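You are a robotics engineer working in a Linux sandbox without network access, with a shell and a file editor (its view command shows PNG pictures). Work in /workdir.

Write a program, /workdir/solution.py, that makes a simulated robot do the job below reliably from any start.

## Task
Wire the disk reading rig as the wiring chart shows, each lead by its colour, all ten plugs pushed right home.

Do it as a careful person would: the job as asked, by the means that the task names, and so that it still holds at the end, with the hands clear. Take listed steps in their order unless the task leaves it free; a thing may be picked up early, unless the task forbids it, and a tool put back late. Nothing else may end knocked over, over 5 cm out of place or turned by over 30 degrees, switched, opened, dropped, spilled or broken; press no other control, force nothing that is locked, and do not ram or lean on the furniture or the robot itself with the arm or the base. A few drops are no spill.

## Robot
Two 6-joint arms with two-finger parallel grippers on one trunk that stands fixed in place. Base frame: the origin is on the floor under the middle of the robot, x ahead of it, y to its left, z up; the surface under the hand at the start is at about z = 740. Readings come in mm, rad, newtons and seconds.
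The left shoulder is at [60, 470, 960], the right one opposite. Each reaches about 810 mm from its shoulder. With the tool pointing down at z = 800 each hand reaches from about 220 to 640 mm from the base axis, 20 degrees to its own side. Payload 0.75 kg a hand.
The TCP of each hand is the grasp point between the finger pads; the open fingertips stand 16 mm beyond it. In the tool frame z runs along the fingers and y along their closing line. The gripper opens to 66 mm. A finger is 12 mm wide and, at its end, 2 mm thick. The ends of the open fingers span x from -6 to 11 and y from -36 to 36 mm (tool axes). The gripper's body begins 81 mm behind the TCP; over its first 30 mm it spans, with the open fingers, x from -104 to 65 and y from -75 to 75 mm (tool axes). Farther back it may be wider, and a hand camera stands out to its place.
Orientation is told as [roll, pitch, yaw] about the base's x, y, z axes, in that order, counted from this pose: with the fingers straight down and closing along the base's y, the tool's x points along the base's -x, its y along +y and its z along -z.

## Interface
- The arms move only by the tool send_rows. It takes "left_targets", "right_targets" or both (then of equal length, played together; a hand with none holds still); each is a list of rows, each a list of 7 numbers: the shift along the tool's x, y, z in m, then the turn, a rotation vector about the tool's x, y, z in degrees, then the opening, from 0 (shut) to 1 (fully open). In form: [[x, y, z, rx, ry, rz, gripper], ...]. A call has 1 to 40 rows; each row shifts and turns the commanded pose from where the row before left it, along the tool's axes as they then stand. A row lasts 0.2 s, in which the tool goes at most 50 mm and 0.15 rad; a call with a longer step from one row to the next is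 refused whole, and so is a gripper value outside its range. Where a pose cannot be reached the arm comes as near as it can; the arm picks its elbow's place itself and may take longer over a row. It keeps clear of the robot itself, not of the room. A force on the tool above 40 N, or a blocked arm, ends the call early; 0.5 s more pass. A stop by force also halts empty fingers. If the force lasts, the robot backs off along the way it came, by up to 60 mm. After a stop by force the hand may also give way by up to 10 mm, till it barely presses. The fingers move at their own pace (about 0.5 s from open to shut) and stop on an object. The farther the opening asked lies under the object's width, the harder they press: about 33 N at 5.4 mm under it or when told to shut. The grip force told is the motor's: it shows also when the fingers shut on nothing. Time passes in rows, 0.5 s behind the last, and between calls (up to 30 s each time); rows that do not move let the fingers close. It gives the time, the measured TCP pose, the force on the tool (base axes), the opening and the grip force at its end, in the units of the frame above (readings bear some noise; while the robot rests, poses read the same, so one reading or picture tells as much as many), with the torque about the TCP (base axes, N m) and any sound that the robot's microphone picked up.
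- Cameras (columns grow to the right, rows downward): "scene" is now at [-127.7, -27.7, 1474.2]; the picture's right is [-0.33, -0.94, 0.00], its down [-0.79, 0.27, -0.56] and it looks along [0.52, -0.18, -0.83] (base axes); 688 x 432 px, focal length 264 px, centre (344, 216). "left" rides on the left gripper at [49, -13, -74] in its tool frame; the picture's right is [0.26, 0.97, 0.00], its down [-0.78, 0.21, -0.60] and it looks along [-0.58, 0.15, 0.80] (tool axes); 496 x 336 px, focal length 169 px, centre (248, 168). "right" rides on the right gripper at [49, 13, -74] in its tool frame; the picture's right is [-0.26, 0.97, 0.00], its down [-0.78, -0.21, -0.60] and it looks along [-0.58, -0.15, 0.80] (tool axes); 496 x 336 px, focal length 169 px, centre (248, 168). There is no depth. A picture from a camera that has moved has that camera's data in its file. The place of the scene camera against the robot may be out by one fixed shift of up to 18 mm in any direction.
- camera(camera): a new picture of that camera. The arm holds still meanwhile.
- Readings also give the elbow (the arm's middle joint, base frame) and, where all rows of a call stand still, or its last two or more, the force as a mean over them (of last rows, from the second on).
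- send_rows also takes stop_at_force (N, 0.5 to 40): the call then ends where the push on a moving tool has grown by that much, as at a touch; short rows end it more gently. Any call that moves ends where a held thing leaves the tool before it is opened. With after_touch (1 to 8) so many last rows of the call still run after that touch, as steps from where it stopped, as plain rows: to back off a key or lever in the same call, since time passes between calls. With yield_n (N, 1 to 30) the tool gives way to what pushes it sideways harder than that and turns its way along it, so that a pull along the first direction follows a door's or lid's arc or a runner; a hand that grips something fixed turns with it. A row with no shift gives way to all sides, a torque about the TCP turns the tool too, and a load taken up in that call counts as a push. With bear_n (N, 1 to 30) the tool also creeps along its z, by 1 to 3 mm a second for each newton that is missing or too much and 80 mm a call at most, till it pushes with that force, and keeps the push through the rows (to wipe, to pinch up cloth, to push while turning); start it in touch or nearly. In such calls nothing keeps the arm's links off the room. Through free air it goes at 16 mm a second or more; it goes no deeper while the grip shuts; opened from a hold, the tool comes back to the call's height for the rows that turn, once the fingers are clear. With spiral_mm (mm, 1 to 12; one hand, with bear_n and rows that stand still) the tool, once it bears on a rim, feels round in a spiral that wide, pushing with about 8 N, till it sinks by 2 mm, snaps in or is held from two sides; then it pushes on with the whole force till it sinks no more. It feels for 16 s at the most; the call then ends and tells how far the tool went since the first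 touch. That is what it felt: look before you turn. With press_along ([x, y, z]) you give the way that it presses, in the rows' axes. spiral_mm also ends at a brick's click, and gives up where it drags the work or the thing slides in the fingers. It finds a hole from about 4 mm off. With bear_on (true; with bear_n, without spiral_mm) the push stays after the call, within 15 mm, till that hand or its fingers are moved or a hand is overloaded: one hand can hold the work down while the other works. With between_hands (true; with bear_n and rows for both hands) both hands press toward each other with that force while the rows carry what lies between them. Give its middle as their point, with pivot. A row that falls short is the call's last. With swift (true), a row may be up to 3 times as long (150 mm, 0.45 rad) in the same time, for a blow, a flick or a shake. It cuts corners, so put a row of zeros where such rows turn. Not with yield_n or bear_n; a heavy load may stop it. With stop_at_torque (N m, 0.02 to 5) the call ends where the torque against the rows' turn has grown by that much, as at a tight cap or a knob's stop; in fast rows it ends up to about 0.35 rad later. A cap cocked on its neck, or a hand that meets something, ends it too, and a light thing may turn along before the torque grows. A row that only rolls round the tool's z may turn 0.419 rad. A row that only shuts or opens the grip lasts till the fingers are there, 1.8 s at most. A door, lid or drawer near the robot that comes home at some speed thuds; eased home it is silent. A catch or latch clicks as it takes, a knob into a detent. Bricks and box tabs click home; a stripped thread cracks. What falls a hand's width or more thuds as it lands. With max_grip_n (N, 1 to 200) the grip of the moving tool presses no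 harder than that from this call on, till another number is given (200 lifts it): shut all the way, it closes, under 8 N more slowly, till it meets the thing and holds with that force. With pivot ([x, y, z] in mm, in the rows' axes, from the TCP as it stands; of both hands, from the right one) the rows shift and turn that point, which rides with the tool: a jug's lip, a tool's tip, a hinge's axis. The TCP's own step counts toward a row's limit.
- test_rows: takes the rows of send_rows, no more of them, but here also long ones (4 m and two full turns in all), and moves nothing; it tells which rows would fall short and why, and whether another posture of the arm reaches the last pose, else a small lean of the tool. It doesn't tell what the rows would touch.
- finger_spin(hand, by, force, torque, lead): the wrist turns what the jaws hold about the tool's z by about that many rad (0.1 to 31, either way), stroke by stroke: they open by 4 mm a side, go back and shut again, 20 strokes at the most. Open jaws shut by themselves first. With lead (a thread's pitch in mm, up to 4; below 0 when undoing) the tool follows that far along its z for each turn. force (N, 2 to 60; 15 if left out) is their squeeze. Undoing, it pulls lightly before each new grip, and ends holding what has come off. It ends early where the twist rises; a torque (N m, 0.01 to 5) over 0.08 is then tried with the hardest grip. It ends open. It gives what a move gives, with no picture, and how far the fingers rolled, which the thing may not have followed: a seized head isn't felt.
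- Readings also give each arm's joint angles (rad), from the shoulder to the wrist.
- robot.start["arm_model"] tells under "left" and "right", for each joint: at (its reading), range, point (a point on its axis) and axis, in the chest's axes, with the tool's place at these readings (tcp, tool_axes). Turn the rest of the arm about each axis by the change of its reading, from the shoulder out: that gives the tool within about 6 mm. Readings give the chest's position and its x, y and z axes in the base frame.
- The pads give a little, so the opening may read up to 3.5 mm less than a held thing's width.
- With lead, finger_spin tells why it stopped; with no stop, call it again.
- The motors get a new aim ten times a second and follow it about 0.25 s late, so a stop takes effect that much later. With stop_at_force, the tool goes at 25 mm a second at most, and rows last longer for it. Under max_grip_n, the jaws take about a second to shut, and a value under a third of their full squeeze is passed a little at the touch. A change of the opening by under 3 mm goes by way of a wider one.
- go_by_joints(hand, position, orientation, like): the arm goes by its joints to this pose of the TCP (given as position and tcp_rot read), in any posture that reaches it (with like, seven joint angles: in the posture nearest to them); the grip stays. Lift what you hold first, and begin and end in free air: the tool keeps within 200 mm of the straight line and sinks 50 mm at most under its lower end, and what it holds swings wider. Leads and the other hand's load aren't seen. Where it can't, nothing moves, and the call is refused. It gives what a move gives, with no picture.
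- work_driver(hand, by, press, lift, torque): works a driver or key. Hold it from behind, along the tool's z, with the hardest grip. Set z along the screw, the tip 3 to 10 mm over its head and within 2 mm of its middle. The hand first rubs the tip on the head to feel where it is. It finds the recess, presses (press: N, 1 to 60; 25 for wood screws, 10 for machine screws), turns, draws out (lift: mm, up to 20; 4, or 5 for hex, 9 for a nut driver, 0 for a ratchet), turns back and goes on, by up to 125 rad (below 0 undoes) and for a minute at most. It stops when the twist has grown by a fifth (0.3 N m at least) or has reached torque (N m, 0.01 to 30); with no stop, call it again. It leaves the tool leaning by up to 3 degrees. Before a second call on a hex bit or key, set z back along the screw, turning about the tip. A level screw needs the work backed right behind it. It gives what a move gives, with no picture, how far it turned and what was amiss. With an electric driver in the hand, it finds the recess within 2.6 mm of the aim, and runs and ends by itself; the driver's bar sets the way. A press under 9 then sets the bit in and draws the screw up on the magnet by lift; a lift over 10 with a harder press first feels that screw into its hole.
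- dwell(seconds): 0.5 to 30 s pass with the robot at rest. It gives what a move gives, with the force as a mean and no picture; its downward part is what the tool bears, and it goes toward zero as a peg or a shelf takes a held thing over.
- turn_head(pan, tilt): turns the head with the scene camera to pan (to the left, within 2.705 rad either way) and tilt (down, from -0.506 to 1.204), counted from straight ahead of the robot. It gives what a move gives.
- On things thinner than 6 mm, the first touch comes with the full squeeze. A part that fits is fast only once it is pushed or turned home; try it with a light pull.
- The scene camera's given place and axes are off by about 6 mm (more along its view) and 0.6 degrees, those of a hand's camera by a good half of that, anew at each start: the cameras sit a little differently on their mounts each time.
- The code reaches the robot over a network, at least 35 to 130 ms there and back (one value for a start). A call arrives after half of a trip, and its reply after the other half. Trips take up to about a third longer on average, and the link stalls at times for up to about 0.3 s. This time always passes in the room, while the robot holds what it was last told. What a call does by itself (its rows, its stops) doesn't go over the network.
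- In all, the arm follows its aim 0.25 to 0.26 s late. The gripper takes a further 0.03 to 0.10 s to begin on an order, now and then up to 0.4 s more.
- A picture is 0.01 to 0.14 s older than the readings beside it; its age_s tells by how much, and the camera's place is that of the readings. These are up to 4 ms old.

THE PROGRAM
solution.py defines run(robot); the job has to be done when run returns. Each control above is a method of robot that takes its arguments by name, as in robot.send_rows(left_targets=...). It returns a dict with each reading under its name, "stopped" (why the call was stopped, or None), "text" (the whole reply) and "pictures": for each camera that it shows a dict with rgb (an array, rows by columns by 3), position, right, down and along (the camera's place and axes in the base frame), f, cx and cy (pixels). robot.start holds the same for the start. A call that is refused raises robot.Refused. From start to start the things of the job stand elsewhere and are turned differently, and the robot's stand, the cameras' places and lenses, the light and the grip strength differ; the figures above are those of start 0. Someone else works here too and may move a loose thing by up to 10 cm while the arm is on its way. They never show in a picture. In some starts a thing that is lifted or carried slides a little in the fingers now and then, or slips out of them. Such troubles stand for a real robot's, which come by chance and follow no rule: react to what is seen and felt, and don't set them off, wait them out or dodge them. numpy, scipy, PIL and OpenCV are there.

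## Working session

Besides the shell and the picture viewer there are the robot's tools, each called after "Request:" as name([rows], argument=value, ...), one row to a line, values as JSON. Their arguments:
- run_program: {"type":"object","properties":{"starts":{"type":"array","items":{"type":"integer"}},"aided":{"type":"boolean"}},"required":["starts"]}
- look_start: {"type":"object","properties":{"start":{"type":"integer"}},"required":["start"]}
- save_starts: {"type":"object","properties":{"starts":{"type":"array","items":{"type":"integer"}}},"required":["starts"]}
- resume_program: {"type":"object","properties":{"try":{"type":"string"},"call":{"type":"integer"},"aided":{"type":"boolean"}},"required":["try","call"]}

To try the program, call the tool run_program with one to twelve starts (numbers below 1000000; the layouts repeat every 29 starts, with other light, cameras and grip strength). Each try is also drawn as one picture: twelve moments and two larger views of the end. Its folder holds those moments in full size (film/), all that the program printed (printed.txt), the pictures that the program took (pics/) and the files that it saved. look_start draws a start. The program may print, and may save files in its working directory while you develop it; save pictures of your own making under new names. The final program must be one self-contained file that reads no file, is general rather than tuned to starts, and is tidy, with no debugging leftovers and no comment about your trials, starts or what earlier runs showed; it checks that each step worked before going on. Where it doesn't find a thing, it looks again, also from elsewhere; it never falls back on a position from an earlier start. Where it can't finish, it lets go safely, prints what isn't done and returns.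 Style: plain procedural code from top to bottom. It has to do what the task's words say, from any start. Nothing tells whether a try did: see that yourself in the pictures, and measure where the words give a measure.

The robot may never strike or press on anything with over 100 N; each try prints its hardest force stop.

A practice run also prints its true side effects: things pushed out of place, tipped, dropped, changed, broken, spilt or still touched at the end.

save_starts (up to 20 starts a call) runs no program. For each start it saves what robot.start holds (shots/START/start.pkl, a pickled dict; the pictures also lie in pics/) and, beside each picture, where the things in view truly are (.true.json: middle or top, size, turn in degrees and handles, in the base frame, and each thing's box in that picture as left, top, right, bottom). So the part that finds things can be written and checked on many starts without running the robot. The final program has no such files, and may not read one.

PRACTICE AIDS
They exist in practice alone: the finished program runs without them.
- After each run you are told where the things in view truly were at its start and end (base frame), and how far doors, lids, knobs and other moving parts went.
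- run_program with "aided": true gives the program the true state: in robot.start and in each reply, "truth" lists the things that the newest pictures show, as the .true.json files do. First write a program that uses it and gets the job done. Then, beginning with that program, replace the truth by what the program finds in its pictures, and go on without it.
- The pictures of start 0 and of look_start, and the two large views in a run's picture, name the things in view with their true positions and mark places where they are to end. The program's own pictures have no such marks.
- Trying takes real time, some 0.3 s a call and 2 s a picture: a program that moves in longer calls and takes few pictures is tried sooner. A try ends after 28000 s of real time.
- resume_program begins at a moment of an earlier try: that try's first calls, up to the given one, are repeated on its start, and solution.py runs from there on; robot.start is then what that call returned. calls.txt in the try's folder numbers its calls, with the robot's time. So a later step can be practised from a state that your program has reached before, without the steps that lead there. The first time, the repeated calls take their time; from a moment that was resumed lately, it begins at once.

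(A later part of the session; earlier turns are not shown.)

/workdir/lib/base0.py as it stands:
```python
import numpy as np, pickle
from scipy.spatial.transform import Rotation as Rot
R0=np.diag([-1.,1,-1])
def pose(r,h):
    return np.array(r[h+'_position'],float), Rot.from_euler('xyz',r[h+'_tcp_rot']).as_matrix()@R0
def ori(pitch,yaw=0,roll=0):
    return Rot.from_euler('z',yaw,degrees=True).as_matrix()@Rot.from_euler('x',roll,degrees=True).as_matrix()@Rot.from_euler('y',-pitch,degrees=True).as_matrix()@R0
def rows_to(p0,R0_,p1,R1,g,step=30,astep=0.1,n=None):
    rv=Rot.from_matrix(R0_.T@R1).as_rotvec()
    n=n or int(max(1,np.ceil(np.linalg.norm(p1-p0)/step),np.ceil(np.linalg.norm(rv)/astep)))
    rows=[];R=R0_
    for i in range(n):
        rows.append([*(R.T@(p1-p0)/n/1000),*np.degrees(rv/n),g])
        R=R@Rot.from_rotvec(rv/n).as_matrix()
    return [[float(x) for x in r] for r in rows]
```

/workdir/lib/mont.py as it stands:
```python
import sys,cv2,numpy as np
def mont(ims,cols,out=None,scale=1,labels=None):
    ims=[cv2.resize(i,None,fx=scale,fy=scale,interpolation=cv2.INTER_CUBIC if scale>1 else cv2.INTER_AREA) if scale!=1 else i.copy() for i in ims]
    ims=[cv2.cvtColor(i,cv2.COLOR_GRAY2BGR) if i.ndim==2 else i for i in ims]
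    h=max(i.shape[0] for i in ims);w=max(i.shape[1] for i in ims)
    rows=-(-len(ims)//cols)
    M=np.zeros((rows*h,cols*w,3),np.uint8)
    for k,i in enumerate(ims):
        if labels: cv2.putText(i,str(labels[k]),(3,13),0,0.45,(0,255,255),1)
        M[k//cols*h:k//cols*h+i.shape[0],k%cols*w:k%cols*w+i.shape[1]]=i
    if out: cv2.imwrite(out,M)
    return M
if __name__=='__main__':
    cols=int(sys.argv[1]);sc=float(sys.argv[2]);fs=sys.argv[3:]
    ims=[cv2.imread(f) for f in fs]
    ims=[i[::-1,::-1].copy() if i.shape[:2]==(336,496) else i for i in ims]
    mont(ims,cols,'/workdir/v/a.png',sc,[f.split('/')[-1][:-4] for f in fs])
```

View /workdir/v/a.png

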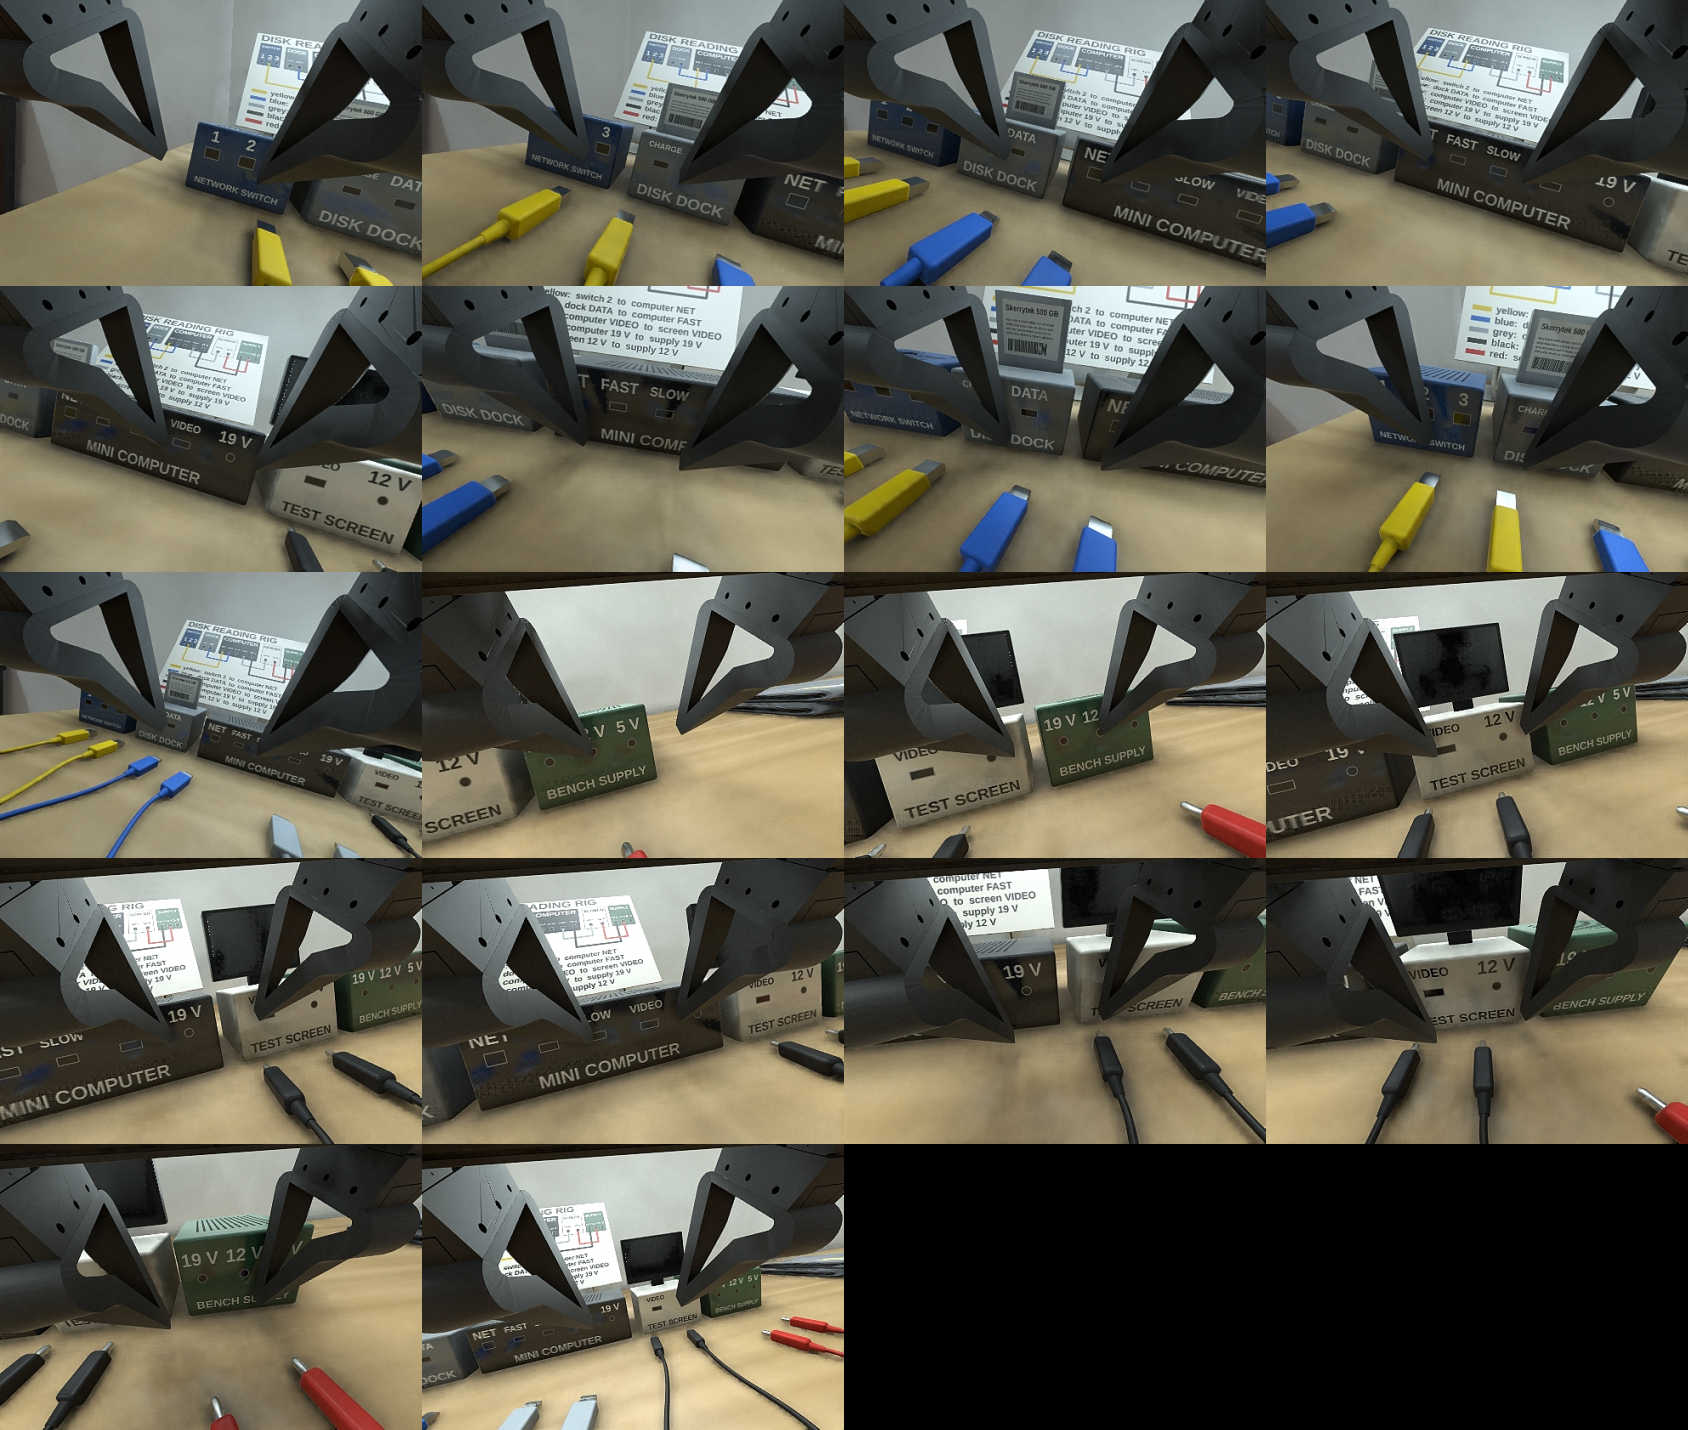

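```bash
cd /workdir; cat > lib/kin0.py <<'E'
import numpy as np
from scipy.spatial.transform import Rotation as Rot
import cv2
def rotm(v): return cv2.Rodrigues(np.asarray(v,float))[0]
def rotv(R): return Rot.from_matrix(R).as_rotvec()
J6=[0,1,3,4,5,6]
def model(st,h):
    m=st['arm_model'][h];c=np.array([0,0,960.])
    ax=np.array(m['axis'])[J6];ax/=np.linalg.norm(ax,axis=1)[:,None]
    return dict(at=np.array(m['at'])[J6],pt=np.array(m['point'])[J6]+c,ax=ax,p=np.array(m['tcp'])+c,R=Rot.from_matrix(np.array(m['tool_axes']).T).as_matrix(),range=np.array(m['range'])[J6])
def fk(m,q):
    R=np.eye(3);t=np.zeros(3);A=[];P=[]
    for a,p,d in zip(m['ax'],m['pt'],q-m['at']):
        A.append(R@a);P.append(R@p+t)
        r=rotm(a*d);t=t+R@(p-r@p);R=R@r
    p=R@m['p']+t;A=np.array(A)
    return p,R@m['R'],np.vstack([np.cross(A,p-np.array(P)).T,A.T])
def ik(m,p,R,q):
    q=np.array(q,float)
    for i in range(60):
        a,B,J=fk(m,q);e=np.r_[p-a,rotv(R@B.T)]
        d=np.linalg.solve(J,e);q+=d*min(1,.2/abs(d).max())
        if abs(d).max()<1e-7:break
    return q
E
cat > lib/plot.py <<'E'
import numpy as np,cv2
COL=[(200,0,0),(0,0,220),(0,150,0),(0,140,220),(160,0,160),(120,120,0),(0,0,0)]
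def plot(series,title='',w=560,h=260,line=True):
    im=np.full((h,w,3),255,np.uint8)
    S=[(np.arange(len(s)),np.array(s)) if not isinstance(s,tuple) else (np.array(s[0]),np.array(s[1])) for s in series]
    X=np.concatenate([s[0] for s in S]);Y=np.concatenate([s[1] for s in S])
    x0,x1,y0,y1=X.min(),X.max()+1e-9,Y.min(),Y.max()+1e-9
    f=lambda x,y:(int(45+(x-x0)/(x1-x0)*(w-55)),int(h-20-(y-y0)/(y1-y0)*(h-40)))
    def ticks(a,b):
        s=10**np.floor(np.log10((b-a)/3));s*=[k for k in(1,2,5,10) if (b-a)/(s*k)<9][0]
        return np.arange(np.ceil(a/s)*s,b,s)
    for t in ticks(y0,y1): cv2.line(im,f(x0,t),f(x1,t),(220,)*3);cv2.putText(im,'%.4g'%round(t,6),(2,f(x0,t)[1]+4),0,.35,(0,0,0))
    for t in ticks(x0,x1): cv2.line(im,f(t,y0),f(t,y1),(220,)*3);cv2.putText(im,'%.4g'%round(t,6),(f(t,y0)[0]-8,h-5),0,.35,(0,0,0))
    for (x,y),c in zip(S,COL*9):
        P=np.array([f(a,b) for a,b in zip(x,y)],np.int32)
        if line: cv2.polylines(im,[P],False,c,1,cv2.LINE_AA)
        for p in P: cv2.circle(im,tuple(map(int,p)),2 if not line else 1,c,-1)
    cv2.putText(im,title,(50,13),0,.45,(0,0,0))
    return im
E
cat > t.py <<'E'
import pickle,numpy as np,sys,cv2
sys.path.insert(0,'lib')
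from mont import mont
from kin0 import *
from base0 import *
from plot import plot
o,st,log,pics=pickle.load(open('runs/003_start13/log.pkl','rb'))
ims=[];D={}
for H in('left','right'):
  m=model(st,H);A=[];B=[];T=[];E=[]
  for tag,h,p,R,g,r in log:
    if h!=H: continue
    q0=np.array(r[h+'_joint angles'])[J6]
    q=ik(m,*pose(r,h),q0);qc=ik(m,p,R,q0);A.append(q);B.append(qc);T.append(tag);E.append(q-q0)
  D[H]=np.array(A)*1000,np.array(B)*1000,np.array(T)
  print(np.mean(E,0)*1000,np.std(E,0)*1000)
for j in range(6):
    A,B,T=D['left'];s=T=='step'
    ims+=[plot([A[s,j],B[s,j]],f'joint {j} meas(blue) cmd(red) mrad'),plot([(B-A)[:,j].clip(-40,40)],'left cmd-meas')]
    A,B,T=D['right'];ims+=[plot([(np.diff(A[:,j]).clip(-60,60),(B-A)[1:,j].clip(-40,40))],'right err vs motion',line=False)]
mont(ims,3,'v/a.png')
E
python3 t.py
```

```text
[-0.2259439  -0.0025176  -0.06998271  0.32407652  0.05255538 -0.33996377] [0.80880064 0.71538482 0.99767845 1.91654983 1.2202141  2.0605236 ]
[ 0.14611949 -0.02862487  0.15947586 -0.28450453 -0.35628627  0.51031492] [0.82797725 0.69345932 1.26393991 1.70133738 1.07589121 1.83053482]
```

View /workdir/v/a.png

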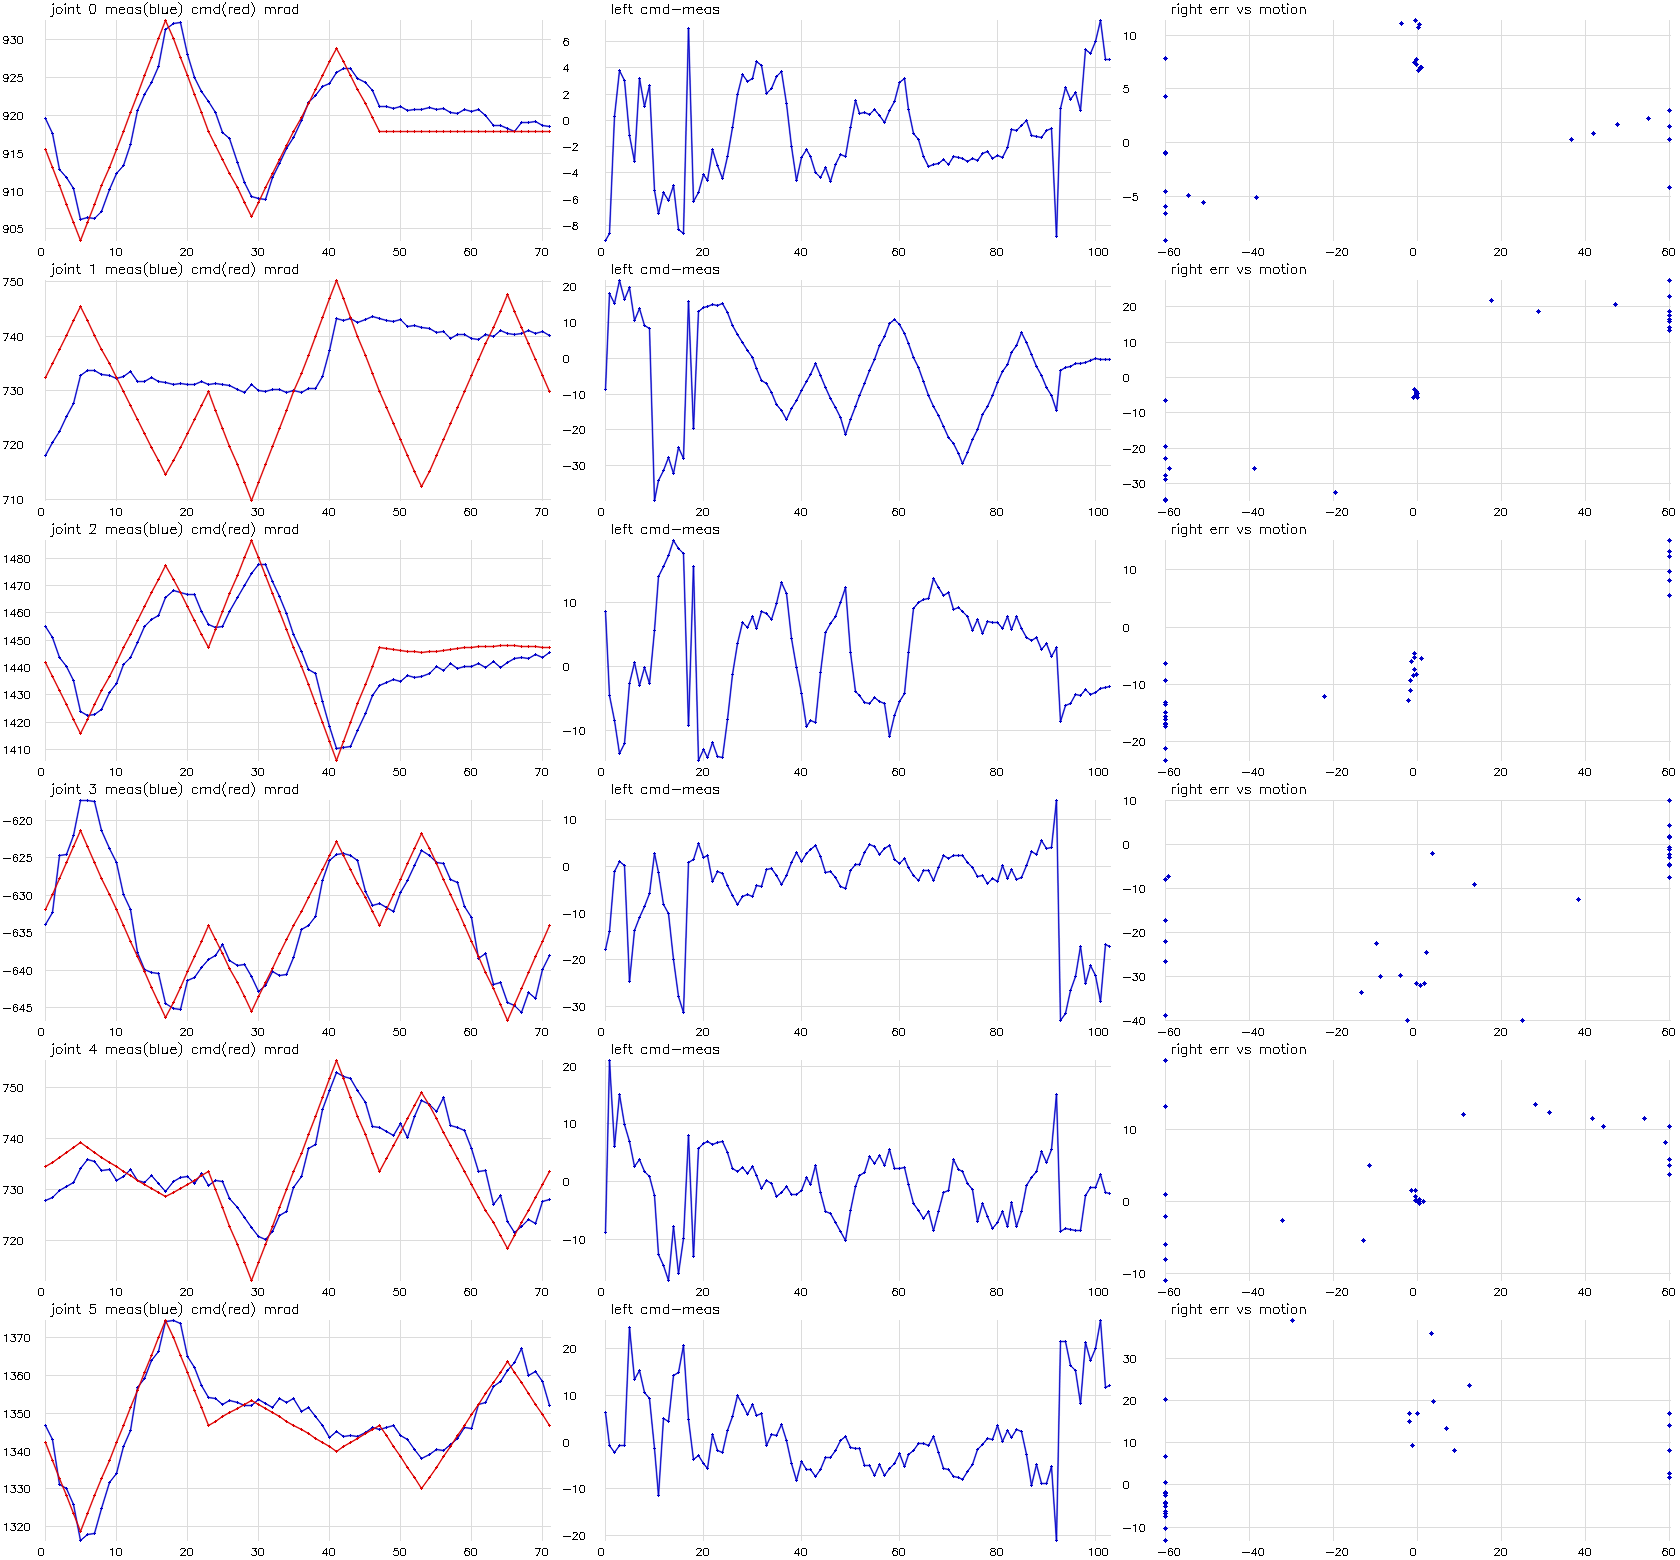

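```bash
cd /workdir; cat > t.py <<'E'
import pickle,numpy as np,sys,cv2
sys.path.insert(0,'lib')
from mont import mont
from base0 import *
o,st,log,pics=pickle.load(open('runs/003_start13/log.pkl','rb'))
F=[p for p in pics if p[0]=='fing']
ims=[F[i][2]['rgb'][::-1,::-1,::-1] for i in (0,2,3,4,5,7,8,9)]
print([p[3][p[1]+'_grip_width'] for p in F])
for i in (1,2,3,4):
  for c in ('left',):
    d=pickle.load(open(f'shots/{i}/start.pkl','rb'));ims.append(d['pictures'][c]['rgb'][::-1,::-1,::-1])
for i in range(6):
  d=pickle.load(open(f'shots/{i}/start.pkl','rb'))
  for c in ('left','right'):
    p,R=pose(d,c);P=d['pictures'][c];print((R.T@(P['position']-p)).round(1),(R.T@P['along']).round(3),(R.T@P['right']).round(3),end='  ')
  print()
mont(ims,4,'v/a.png',.9)
E
python3 t.py
```

```text
[66.0, 46.1, 26.0, 12.9, 0.0, 66.0, 46.1, 26.0, 12.9, 0.0]
[ 48.3 -12.6 -73.3] [-0.577  0.153  0.802] [ 0.256  0.967 -0.   ]  [ 48.8  12.7 -73.3] [-0.578 -0.153  0.802] [-0.257  0.967 -0.001]  
[ 48.6 -12.8 -73.8] [-0.577  0.152  0.802] [0.256 0.967 0.001]  [ 48.5  13.3 -73.7] [-0.577 -0.153  0.803] [-0.256  0.967  0.   ]  
[ 48.4 -12.8 -73.5] [-0.578  0.152  0.802] [0.256 0.967 0.001]  [ 48.6  12.8 -73.9] [-0.578 -0.154  0.801] [-0.256  0.967  0.001]  
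[ 48.6 -12.8 -73. ] [-0.577  0.155  0.802] [ 0.256  0.966 -0.002]  [ 49.   12.5 -73.5] [-0.578 -0.15   0.802] [-0.256  0.967 -0.003]  
[ 48.6 -12.7 -73.3] [-0.576  0.152  0.803] [0.257 0.966 0.001]  [ 48.6  12.6 -73.5] [-0.577 -0.152  0.802] [-0.255  0.967  0.   ]  
[ 48.8 -13.2 -73.2] [-0.577  0.152  0.803] [0.255 0.967 0.   ]  [ 48.5  12.7 -73.4] [-0.578 -0.153  0.802] [-0.257  0.967 -0.001]  
```

View /workdir/v/a.png

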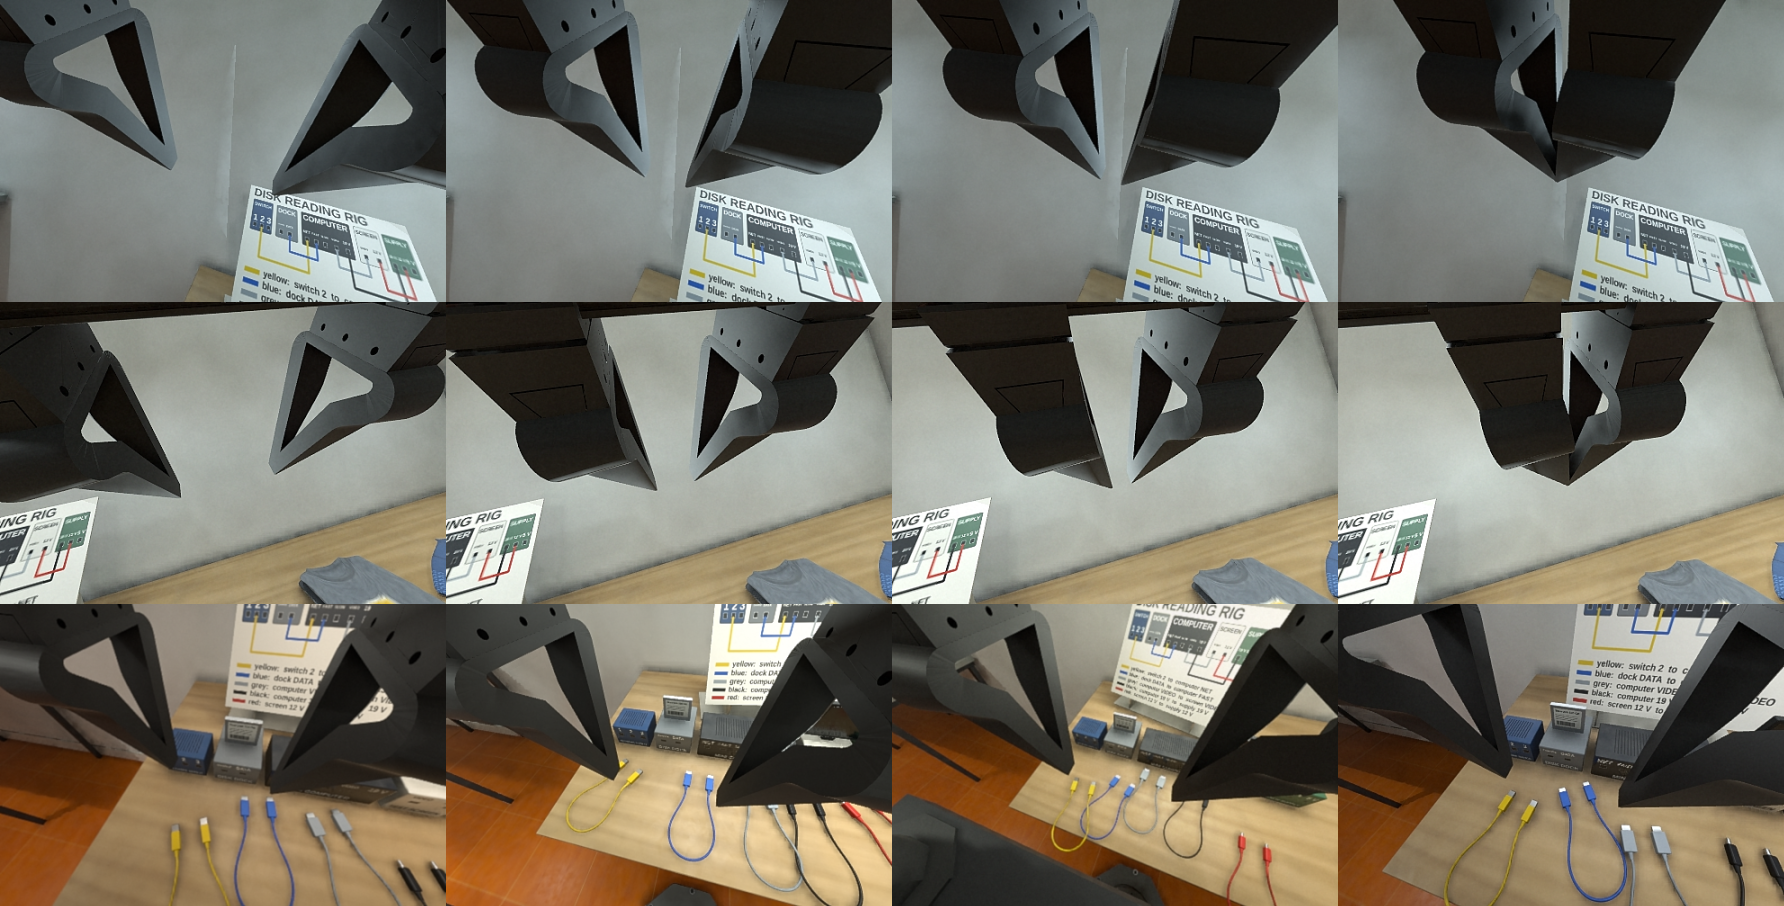

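```bash
cd /workdir; cat > t.py <<'E'
import pickle,numpy as np,sys,cv2
sys.path.insert(0,'lib')
from mont import mont
o,st,log,pics=pickle.load(open('runs/003_start13/log.pkl','rb'))
F=[p for p in pics if p[0]=='fing']
def zoom(im,x0,x1,y0,y1,s):
    im=(255*(im/255.)**.6).astype('u1')
    z=cv2.resize(im[y0:y1,x0:x1,::-1],None,fx=s,fy=s,interpolation=cv2.INTER_CUBIC)
    for x in range(-(-x0//20)*20,x1,20):
        cv2.putText(z,str(x),(int((x-x0+.5)*s)-10,10),0,.35,(0,255,255))
        for y in range(-(-y0//20)*20,y1,20):
            cv2.circle(z,(int((x-x0+.5)*s),int((y-y0+.5)*s)),1,(0,255,255),-1)
            cv2.putText(z,str(y),(0,int((y-y0+.5)*s)+3),0,.35,(0,255,255))
    return z
mont([zoom(F[i][2]['rgb'],0,496,100,336,3.2) for i in (5,7)],1,'v/a.png')
E
python3 t.py
```

```text
(no output)
```

View /workdir/v/a.png

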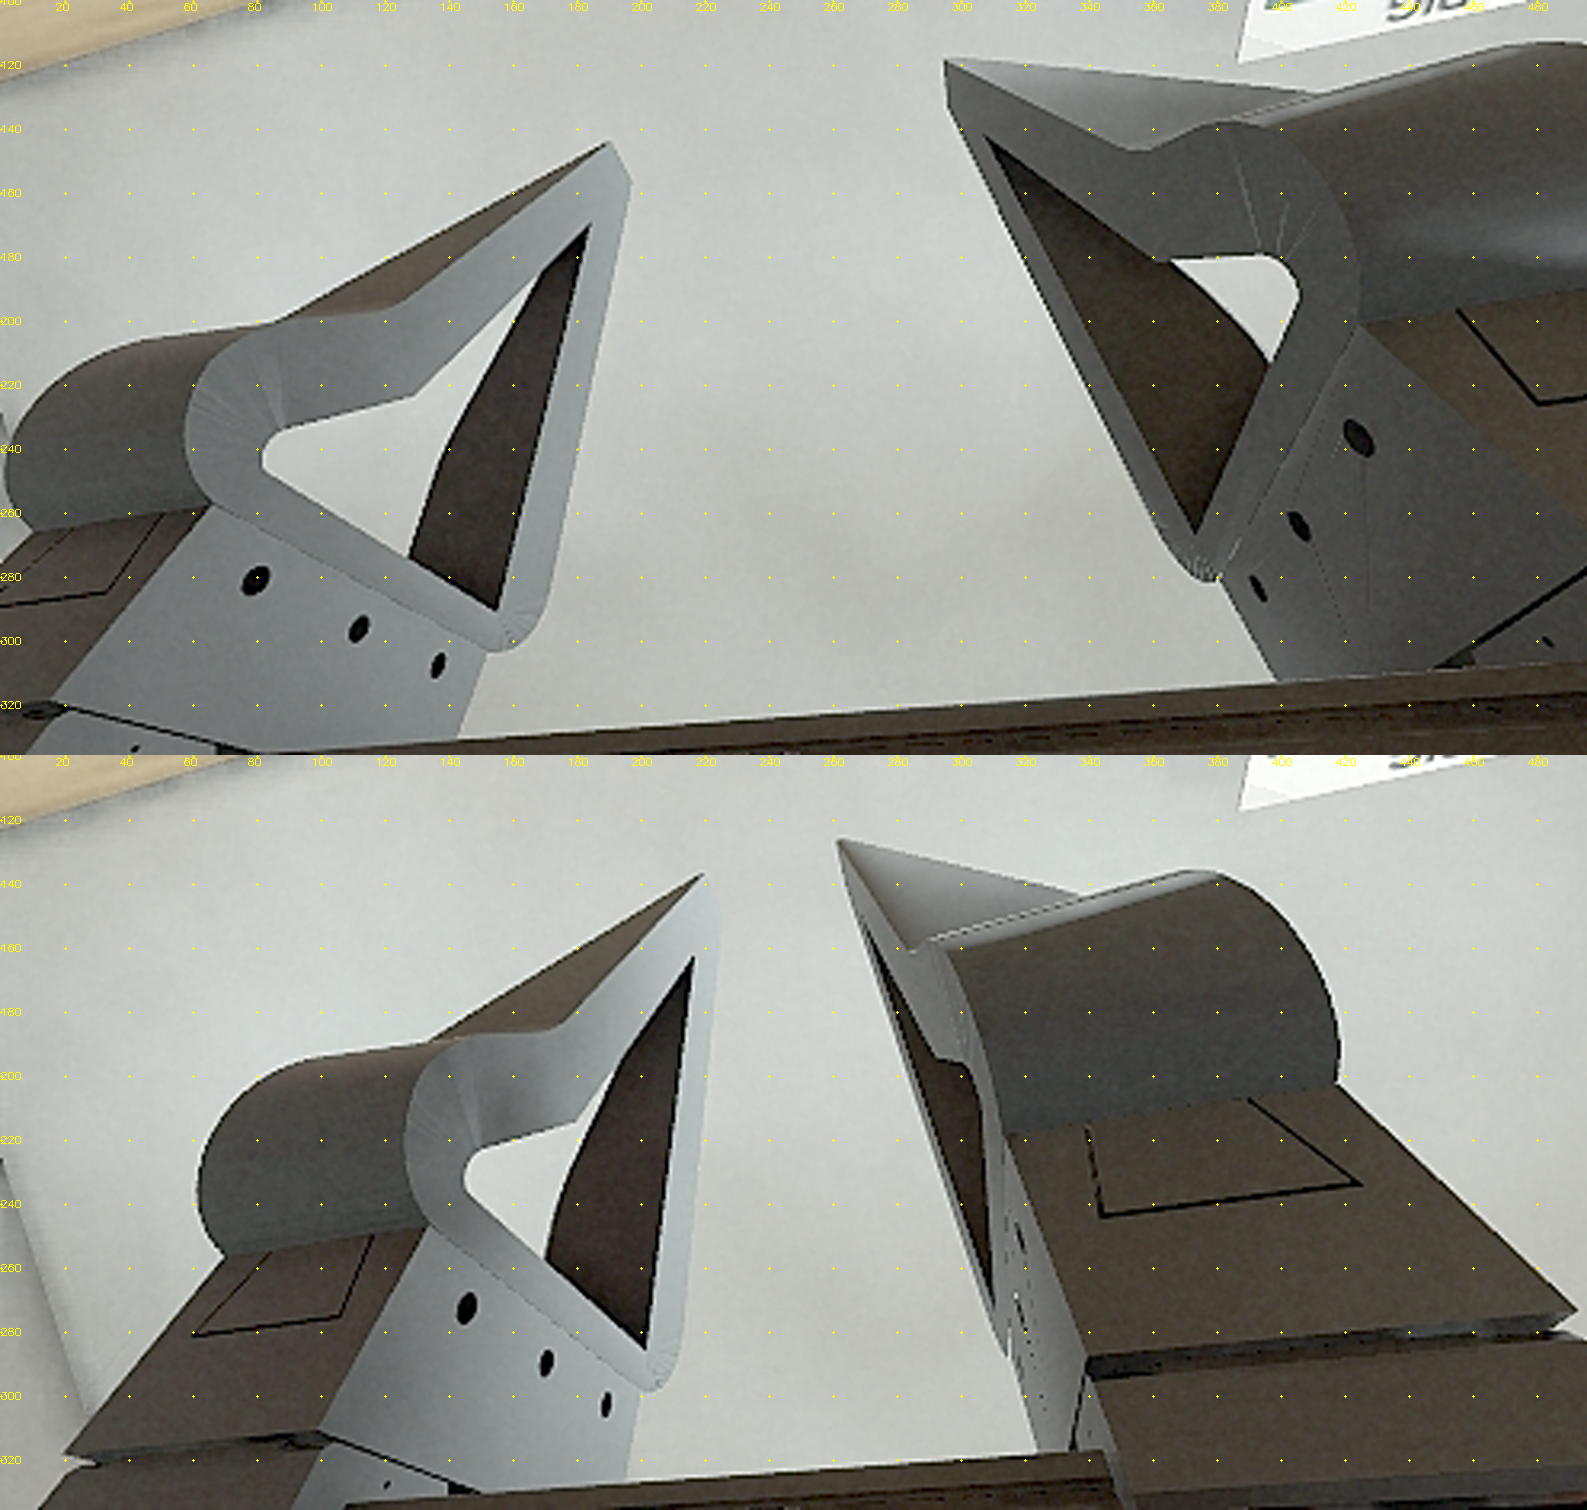

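```bash
cd /workdir; cat > t.py <<'E'
import numpy as np
from scipy.optimize import least_squares
from scipy.spatial.transform import Rotation as Rot
N=None
O=dict(A=[(190,143.5),(294.3,118.2),(219.5,136.5),(260.8,125.7)],B=[(197,157),(295.3,133.5),(225,150),(264.5,141)],
C=[(184,169),(307,141.5),(216.3,162.3),(269.5,150)],D=[(155,290.5),(373.5,266.5),(201.5,286),(310,275)],
E=[(123,196),(355,147),(173,185),(285,161)],F=[(66,257),(424,201),(133.5,246.5),(313,218)],G=[(9.5,266),N,(70,256.5),(417,202.5)],
h1=[(79.5,281),(424,236.5),(145.5,272.5),(318,250)],h2=[(111.7,296),(405.3,264),(170.3,289.7),(317,273)],I=[(169,293),(368,274),(211,288),(311,282)],
K=[N,N,(20,318),(493,273)],L=[(17,320),N,(100,311),(339,287.5)],M=[(151,303),(381,281),(199,298),N],W=[(129,223),(361,182),(180,214),(291,194)])
ys=[-33,33,-13,13]
al=np.array([-.5775,-.1525,.802]);ri=np.array([-.256,.967,0]);al/=np.linalg.norm(al);ri-=al*(ri@al);ri/=np.linalg.norm(ri);Rc=np.array([ri,np.cross(al,ri),al]).T
H=[(86,200),(412,129),(134,189),(338,143.5)]
def pr(P,y,c,R):
    d=(np.array([P[0],y+np.sign(y)*P[1],P[2]])-c)@R
    return np.array([247.5,167.5])+169.4*d[:2]/d[2]
def res(x):
    c=x[:3];R=Rot.from_rotvec(x[3:6]).as_matrix()@Rc;P=x[6:].reshape(-1,3);r=[x[3:6]/.006*.5,(P[0]+P[1])[[0,2]]-[0,32]]
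    for p,o in zip(P,O.values()):
        for y,uv in zip(ys,o):
            if uv: r.append(pr(p,y,c,R)-uv)
    for y,uv,a in zip(ys,H,O['A']):
        d=np.subtract(uv,a);n=np.array([d[1],-d[0]])/np.linalg.norm(d);r.append([(pr(P[-1],y,c,R)-uv)@n])
    r.append([P[-1][2]+20])
    return np.concatenate(r)
s=least_squares(res,np.r_[49,13,-74,0,0,0,np.tile([5,1,-20],len(O)+1)])
print(s.x[:6].round(3),np.std(s.fun))
for k,p in zip(list(O)+['H'],s.x[6:].reshape(-1,3)):print(k,p.round(2))
c=s.x[:3];R=Rot.from_rotvec(s.x[3:6]).as_matrix()@Rc
def bp(uv,y):
    d=R@np.r_[(np.array(uv)-[247.5,167.5])/169.4,1];return (c+d*(y-c[1])/d[1]).round(1)
print('inner arc',[bp(u,-33).tolist() for u in[(100,198),(86,200),(72,208),(61,222),(57,236),(59,248),(66,257)]])
g=s.x[6:].reshape(-1,3)[6][1]
print('outer arc',[bp(u,-13-g).tolist() for u in[(96,195),(80,202),(68,214),(61.5,236),(64,249),(70,256.5)]])
print('outer arc',[bp(u,13+g).tolist() for u in[(378,136),(392,143),(406,160),(415,178),(418.5,193),(417,202.5)]])
E
python3 t.py
```

```text
[ 4.6400e+01  1.5303e+01 -7.9796e+01 -3.0000e-03 -0.0000e+00 -2.0000e-03] 0.45349787197214925
A [ 5.19 -0.03 15.86]
B [-5.19 -0.04 16.14]
C [-1.71  2.03 -1.54]
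D [-20.6    6.93 -55.18]
E [ 14.74   6.23 -36.84]
F [ 15.28   7.92 -58.47]
G [ 15.34  26.63 -58.6 ]
h1 [  8.28   7.83 -61.49]
h2 [ -3.21   7.43 -61.61]
I [-30.76   7.51 -53.34]
K [ 14.89  27.13 -70.39]
L [ 14.8    7.98 -70.46]
M [-21.32   7.28 -58.8 ]
W [  6.57   5.86 -42.93]
H [ 11.68  17.77 -20.  ]
inner arc [[23.0, -33.0, -47.0], [25.3, -33.0, -49.7], [26.2, -33.0, -53.1], [25.7, -33.0, -56.6], [24.2, -33.0, -59.1], [22.1, -33.0, -60.7], [19.7, -33.0, -61.5]]
outer arc [[21.4, -39.6, -42.6], [23.2, -39.6, -47.0], [23.1, -39.6, -51.1], [20.4, -39.6, -55.8], [17.7, -39.6, -57.8], [15.3, -39.6, -58.5]]
outer arc [[22.3, 39.6, -44.9], [22.9, 39.6, -49.3], [21.6, 39.6, -53.5], [19.6, 39.6, -56.5], [17.4, 39.6, -58.1], [15.3, 39.6, -58.6]]
```

```bash
cd /workdir; mkdir -p src; cat > src/a_geom.py <<'E'
import cv2
import numpy as np
from scipy.spatial.transform import Rotation

TABLE_Z = 740.0
HANDS = ("left", "right")
SIDE = {"left": 1, "right": -1}


# ---------------------------------------------------------------- geometry
# A pose is a 4 x 4 matrix in mm. A camera's axes are right, down and along.

def turn(vector):
    return cv2.Rodrigues(np.asarray(vector, float))[0]


def turn_vector(matrix):
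    return Rotation.from_matrix(matrix[:3, :3]).as_rotvec()


def pose(place=(0, 0, 0), axes=np.eye(3)):
    result = np.eye(4)
    result[:3, :3], result[:3, 3] = axes, place
    return result


def nudge(six):
    return pose(six[:3], turn(six[3:]))


def inverse(frame):
    return pose(-frame[:3, :3].T @ frame[:3, 3], frame[:3, :3].T)


def apply(frame, points):
    return np.asarray(points, float) @ frame[:3, :3].T + frame[:3, 3]


def unit(vectors):
    return vectors / (np.linalg.norm(vectors, axis=-1, keepdims=True) + 1e-9)


def given_camera(picture):
    axes = np.array([picture["right"], picture["down"], picture["along"]]).T
    return pose(picture["position"], Rotation.from_matrix(axes).as_matrix())


def project(picture, points):
    """The pixels of points that are given in the camera's axes."""
    middle = np.array([picture["cx"], picture["cy"]]) - 0.5
    return middle + picture["f"] * points[..., :2] / np.maximum(points[..., 2:], 1.0)


def sample(image, pixels):
    """An image's values at pixels of any array shape."""
    flat = np.clip(pixels, -9, 9999).reshape(-1, 2).astype(np.float32)
    grid = np.pad(flat, ((0, -len(flat) % 256 + 256), (0, 0))).reshape(-1, 256, 2)
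    values = cv2.remap(image, grid, None, cv2.INTER_LINEAR, borderMode=cv2.BORDER_REPLICATE)
    return values.reshape(-1, *image.shape[2:])[:len(flat)].reshape(pixels.shape[:-1] + image.shape[2:])


def blur(image, sigma):
    return cv2.GaussianBlur(image.astype(np.float32), (0, 0), sigma)


def grey(picture):
    return picture["rgb"].astype(np.float32) @ np.float32([0.4, 0.4, 0.2])


def in_picture(picture, pixels, margin=2):
    size = np.array(picture["rgb"].shape[1::-1])
    return np.all((pixels > margin) & (pixels < size - 1 - margin), axis=-1)


def fill_hull(mask, pixels):
    hull = cv2.convexHull(np.round(np.clip(pixels, -2000, 2500) * 8).astype(np.int32))
    cv2.fillConvexPoly(mask, hull, 1, shift=3)


def peak_offsets(scores, steps):
    """Where each row of scores peaks, between the steps, and how high."""
    rows = np.arange(len(scores))
    best = scores[:, 1:-1].argmax(1) + 1
    low, top, high = scores[rows, best - 1], scores[rows, best], scores[rows, best + 1]
    part = np.clip(0.5 * (high - low) / np.maximum(2 * top - low - high, 1e-6), -1, 1)
    return steps[best] + part * (steps[1] - steps[0]), top


def robust_step(residuals, state, weights, scale, centre, spread):
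    """One robust least squares step on residuals(state), with a normal prior."""
    now = residuals(state)
    slope = np.array([(residuals(state + d) - now) / 1e-4 for d in 1e-4 * np.eye(len(state))]).T
    prior = np.diag(1.0 / np.square(spread))
    step = np.zeros(len(state))
    for width in (4, 2, 1, 1):
        w = weights / (1 + ((now + slope @ step) / (scale * width)) ** 2) ** 2 / scale ** 2
        step = np.linalg.solve(slope.T * w @ slope + prior, prior @ (centre - state) - slope.T * w @ now)
    return state + step


E
cat > src/b_finger.py <<'E'
# ---------------------------------------------------------------- the fingers in a hand's picture
# Points of the finger on the tool's +y side, with y counted from the finger's tip.

KNUCKLE = [(21.6, -43.0), (22.9, -46.0), (23.1, -50.0), (21.7, -53.7), (19.6, -56.5), (17.4, -58.0)]
FINGER_PARTS = [
    [(5.2, 0, 16), (-5.2, 0, 16), (14.7, 6, -37), (14.7, 26, -37), (-31, 7.5, -54), (-24, 27, -58), (15, 8, -58)],
    [(x, y, z) for x, z in KNUCKLE + [(14.7, -37), (10, -58)] for y in (7, 26.6)],
    [(x, y, z) for x in (-22, 15.3) for y in (7.5, 27) for z in (-58, -84)],
]
# Edges with the darker side on their left as the camera sees that finger.
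FINGER_EDGES = [
    [(5.5, 0.85, 14.2), (11.68, 17.77, -20.0)],
    [(-28.2, 6.75, -46.4), (-5.7, 0.1, 14.7)],
    [(-4.0, 0.0, 16.1), (4.0, 0.0, 15.9)],
    [(-19.6, 6.7, -52.5), (-3.6, 2.5, -6.9)],
    [(x, 26.6, z) for x, z in KNUCKLE[1:]],
    [(15.3, 26.7, -59.5), (14.95, 27.05, -68.5)],
]


def on_finger(points, side, width):
    return (np.array(points, float) + [0, width / 2, 0]) * [1, side, 1]


def finger_mask(picture, mount, width, margin):
    mask = np.zeros(picture["rgb"].shape[:2], np.uint8)
    parts = [on_finger(part, side, width) for side in (-1, 1) for part in FINGER_PARTS]
    parts.append([(x, y, -80.0) for x in (-100, 25) for y in (-70, 70)])
    for part in parts:
        fill_hull(mask, project(picture, apply(inverse(mount), part)))
    return cv2.dilate(mask, np.ones((2 * margin + 1,) * 2, np.uint8))


def fit_mount(shots, nominal):
    """The camera's pose on the tool from (picture, opening) pairs, and the share of edges that fit."""
    starts, ends = [np.concatenate([np.array(e)[cut] for e in FINGER_EDGES]) for cut in (np.s_[:-1], np.s_[1:])]
    counts = np.clip(np.linalg.norm(ends - starts, axis=1) / 2, 2, 14).astype(int)
    line = np.concatenate([np.linspace(a, b, 2 * n + 1)[1::2] for a, b, n in zip(starts, ends, counts)])
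    ahead = np.repeat(unit(ends - starts), counts, axis=0)
    points = np.array([[np.concatenate([on_finger(line + k * side * ahead, side, width) for side in (-1, 1)])
                        for _, width in shots] for k in (0, 0.2)])
    first = shots[0][0]

    def outline(state):
        here, there = project(first, apply(inverse(nominal @ nudge(state)), points))
        return here, unit(there - here) @ [[0, -1], [1, 0]]

    def contrast(images, pixels, normals, reach):
        return np.array([(sample(image, p + reach * n) - sample(image, p - reach * n)) * in_picture(first, p)
                         for image, p, n in zip(images, pixels, normals)])

    logs = [np.log(grey(picture) + 15) for picture, _ in shots]
    state = np.zeros(6)
    for span, step, sigma in ((15, 1.5, 3.0), (2, 0.5, 1.5)):
        images = [blur(image, sigma) for image in logs]
        ticks = np.arange(-span, span + 0.1, step)
        tries = [state + [x, y, z, 0, 0, 0] for x in ticks for y in ticks for z in ticks * 1.3]
        state = max(tries, key=lambda s: np.clip(contrast(images, *outline(s), sigma), -0.3, 0.5).sum())
    images = [blur(grey(picture), 0.7) for picture, _ in shots]
    for reach in (4, 3, 2, 2):
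        pixels, normals = outline(state)
        steps = np.arange(-reach, reach + 0.1, 0.5)
        scores = contrast(images, pixels[:, :, None] + steps[:, None] * normals[:, :, None], normals[:, :, None], 0.8)
        offsets, heights = peak_offsets(scores.reshape(-1, len(steps)), steps)
        weights = np.clip(heights / 15, 0, 1) ** 2
        state = robust_step(lambda s: ((outline(s)[0] - pixels) * normals).sum(-1).ravel() - offsets,
                            state, weights / 6, 0.6, 0, [8, 8, 8, 0.006, 0.006, 0.006])
    fits = (abs(offsets) < 1) & (weights > 0.3)
    return nominal @ nudge(state), fits[in_picture(first, pixels).ravel()].mean()


E
cat > lib/dev.py <<'E'
import glob,sys,pickle,json,time
sys.path.insert(0,'/workdir/lib')
for _f in sorted(glob.glob('/workdir/src/*.py')): exec(compile(open(_f).read(),_f,'exec'))
from mont import mont
from plot import plot
np.set_printoptions(suppress=True,precision=2,linewidth=170)
def rd(r,h): return pose(r[h+'_position'],Rotation.from_euler('xyz',r[h+'_tcp_rot']).as_matrix()@np.diag([-1.,1,-1]))
def six(T): return np.r_[T[:3,3],np.degrees(turn_vector(T))]
E
cat > t.py <<'E'
exec(open('lib/dev.py').read())
o,st,log,pics=pickle.load(open('runs/003_start13/log.pkl','rb'))
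ims=[];M={}
for h in HANDS:
    F=[p for p in pics if p[0]=='fing' and p[1]==h]
    nom=inverse(rd(st,h))@given_camera(st['pictures'][h])
    for sel in([0,2],[1,3],[0],[0,1,2,3]):
        t=time.time();m,q=fit_mount([(F[i][2],F[i][3][h+'_grip_width']) for i in sel],nom)
        print(h,sel,m[:3,3],six(inverse(nom)@m),q,time.time()-t)
    M[h]=m
    for i in(0,3):
        im=F[i][2]['rgb'][...,::-1].copy();k=finger_mask(F[i][2],m,F[i][3][h+'_grip_width'],1)
        im[k>0,2]+=60;ims.append(im)
pickle.dump(M,open('mount13.pkl','wb'))
mont(ims,2,'v/a.png',1.2)
E
python3 t.py
```

```text
left [0, 2] [ 44.33 -13.32 -72.58] [-1.9   2.9   2.66 -0.    0.01 -0.04] 0.8029556650246306 3.9015917778015137
left [1, 3] [ 44.25 -13.42 -72.48] [-2.01  2.88  2.77 -0.01  0.03  0.02] 0.7857142857142857 3.9257466793060303
left [0] [ 44.58 -13.43 -73.39] [-1.94  3.17  1.85 -0.01  0.05  0.01] 0.967391304347826 2.2162790298461914
left [0, 1, 2, 3] [ 44.32 -13.41 -72.5 ] [-1.99  2.85  2.71 -0.04  0.04 -0.04] 0.7990314769975787 6.411700963973999
right [0, 2] [ 46.19  15.59 -79.8 ] [ 3.41  5.   -3.99 -0.06  0.16  0.05] 0.7916666666666666 3.4034423828125
right [1, 3] [ 46.1   15.56 -79.76] [ 3.4   5.05 -3.9  -0.04  0.16  0.09] 0.8414096916299559 4.129466772079468
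right [0] [ 46.41  15.82 -80.77] [ 3.58  5.36 -4.93 -0.02  0.08  0.02] 0.9117647058823529 2.447617292404175
right [0, 1, 2, 3] [ 46.2   15.58 -79.7 ] [ 3.39  4.93 -3.92 -0.11  0.15  0.05] 0.8036117381489842 7.360992431640625
```

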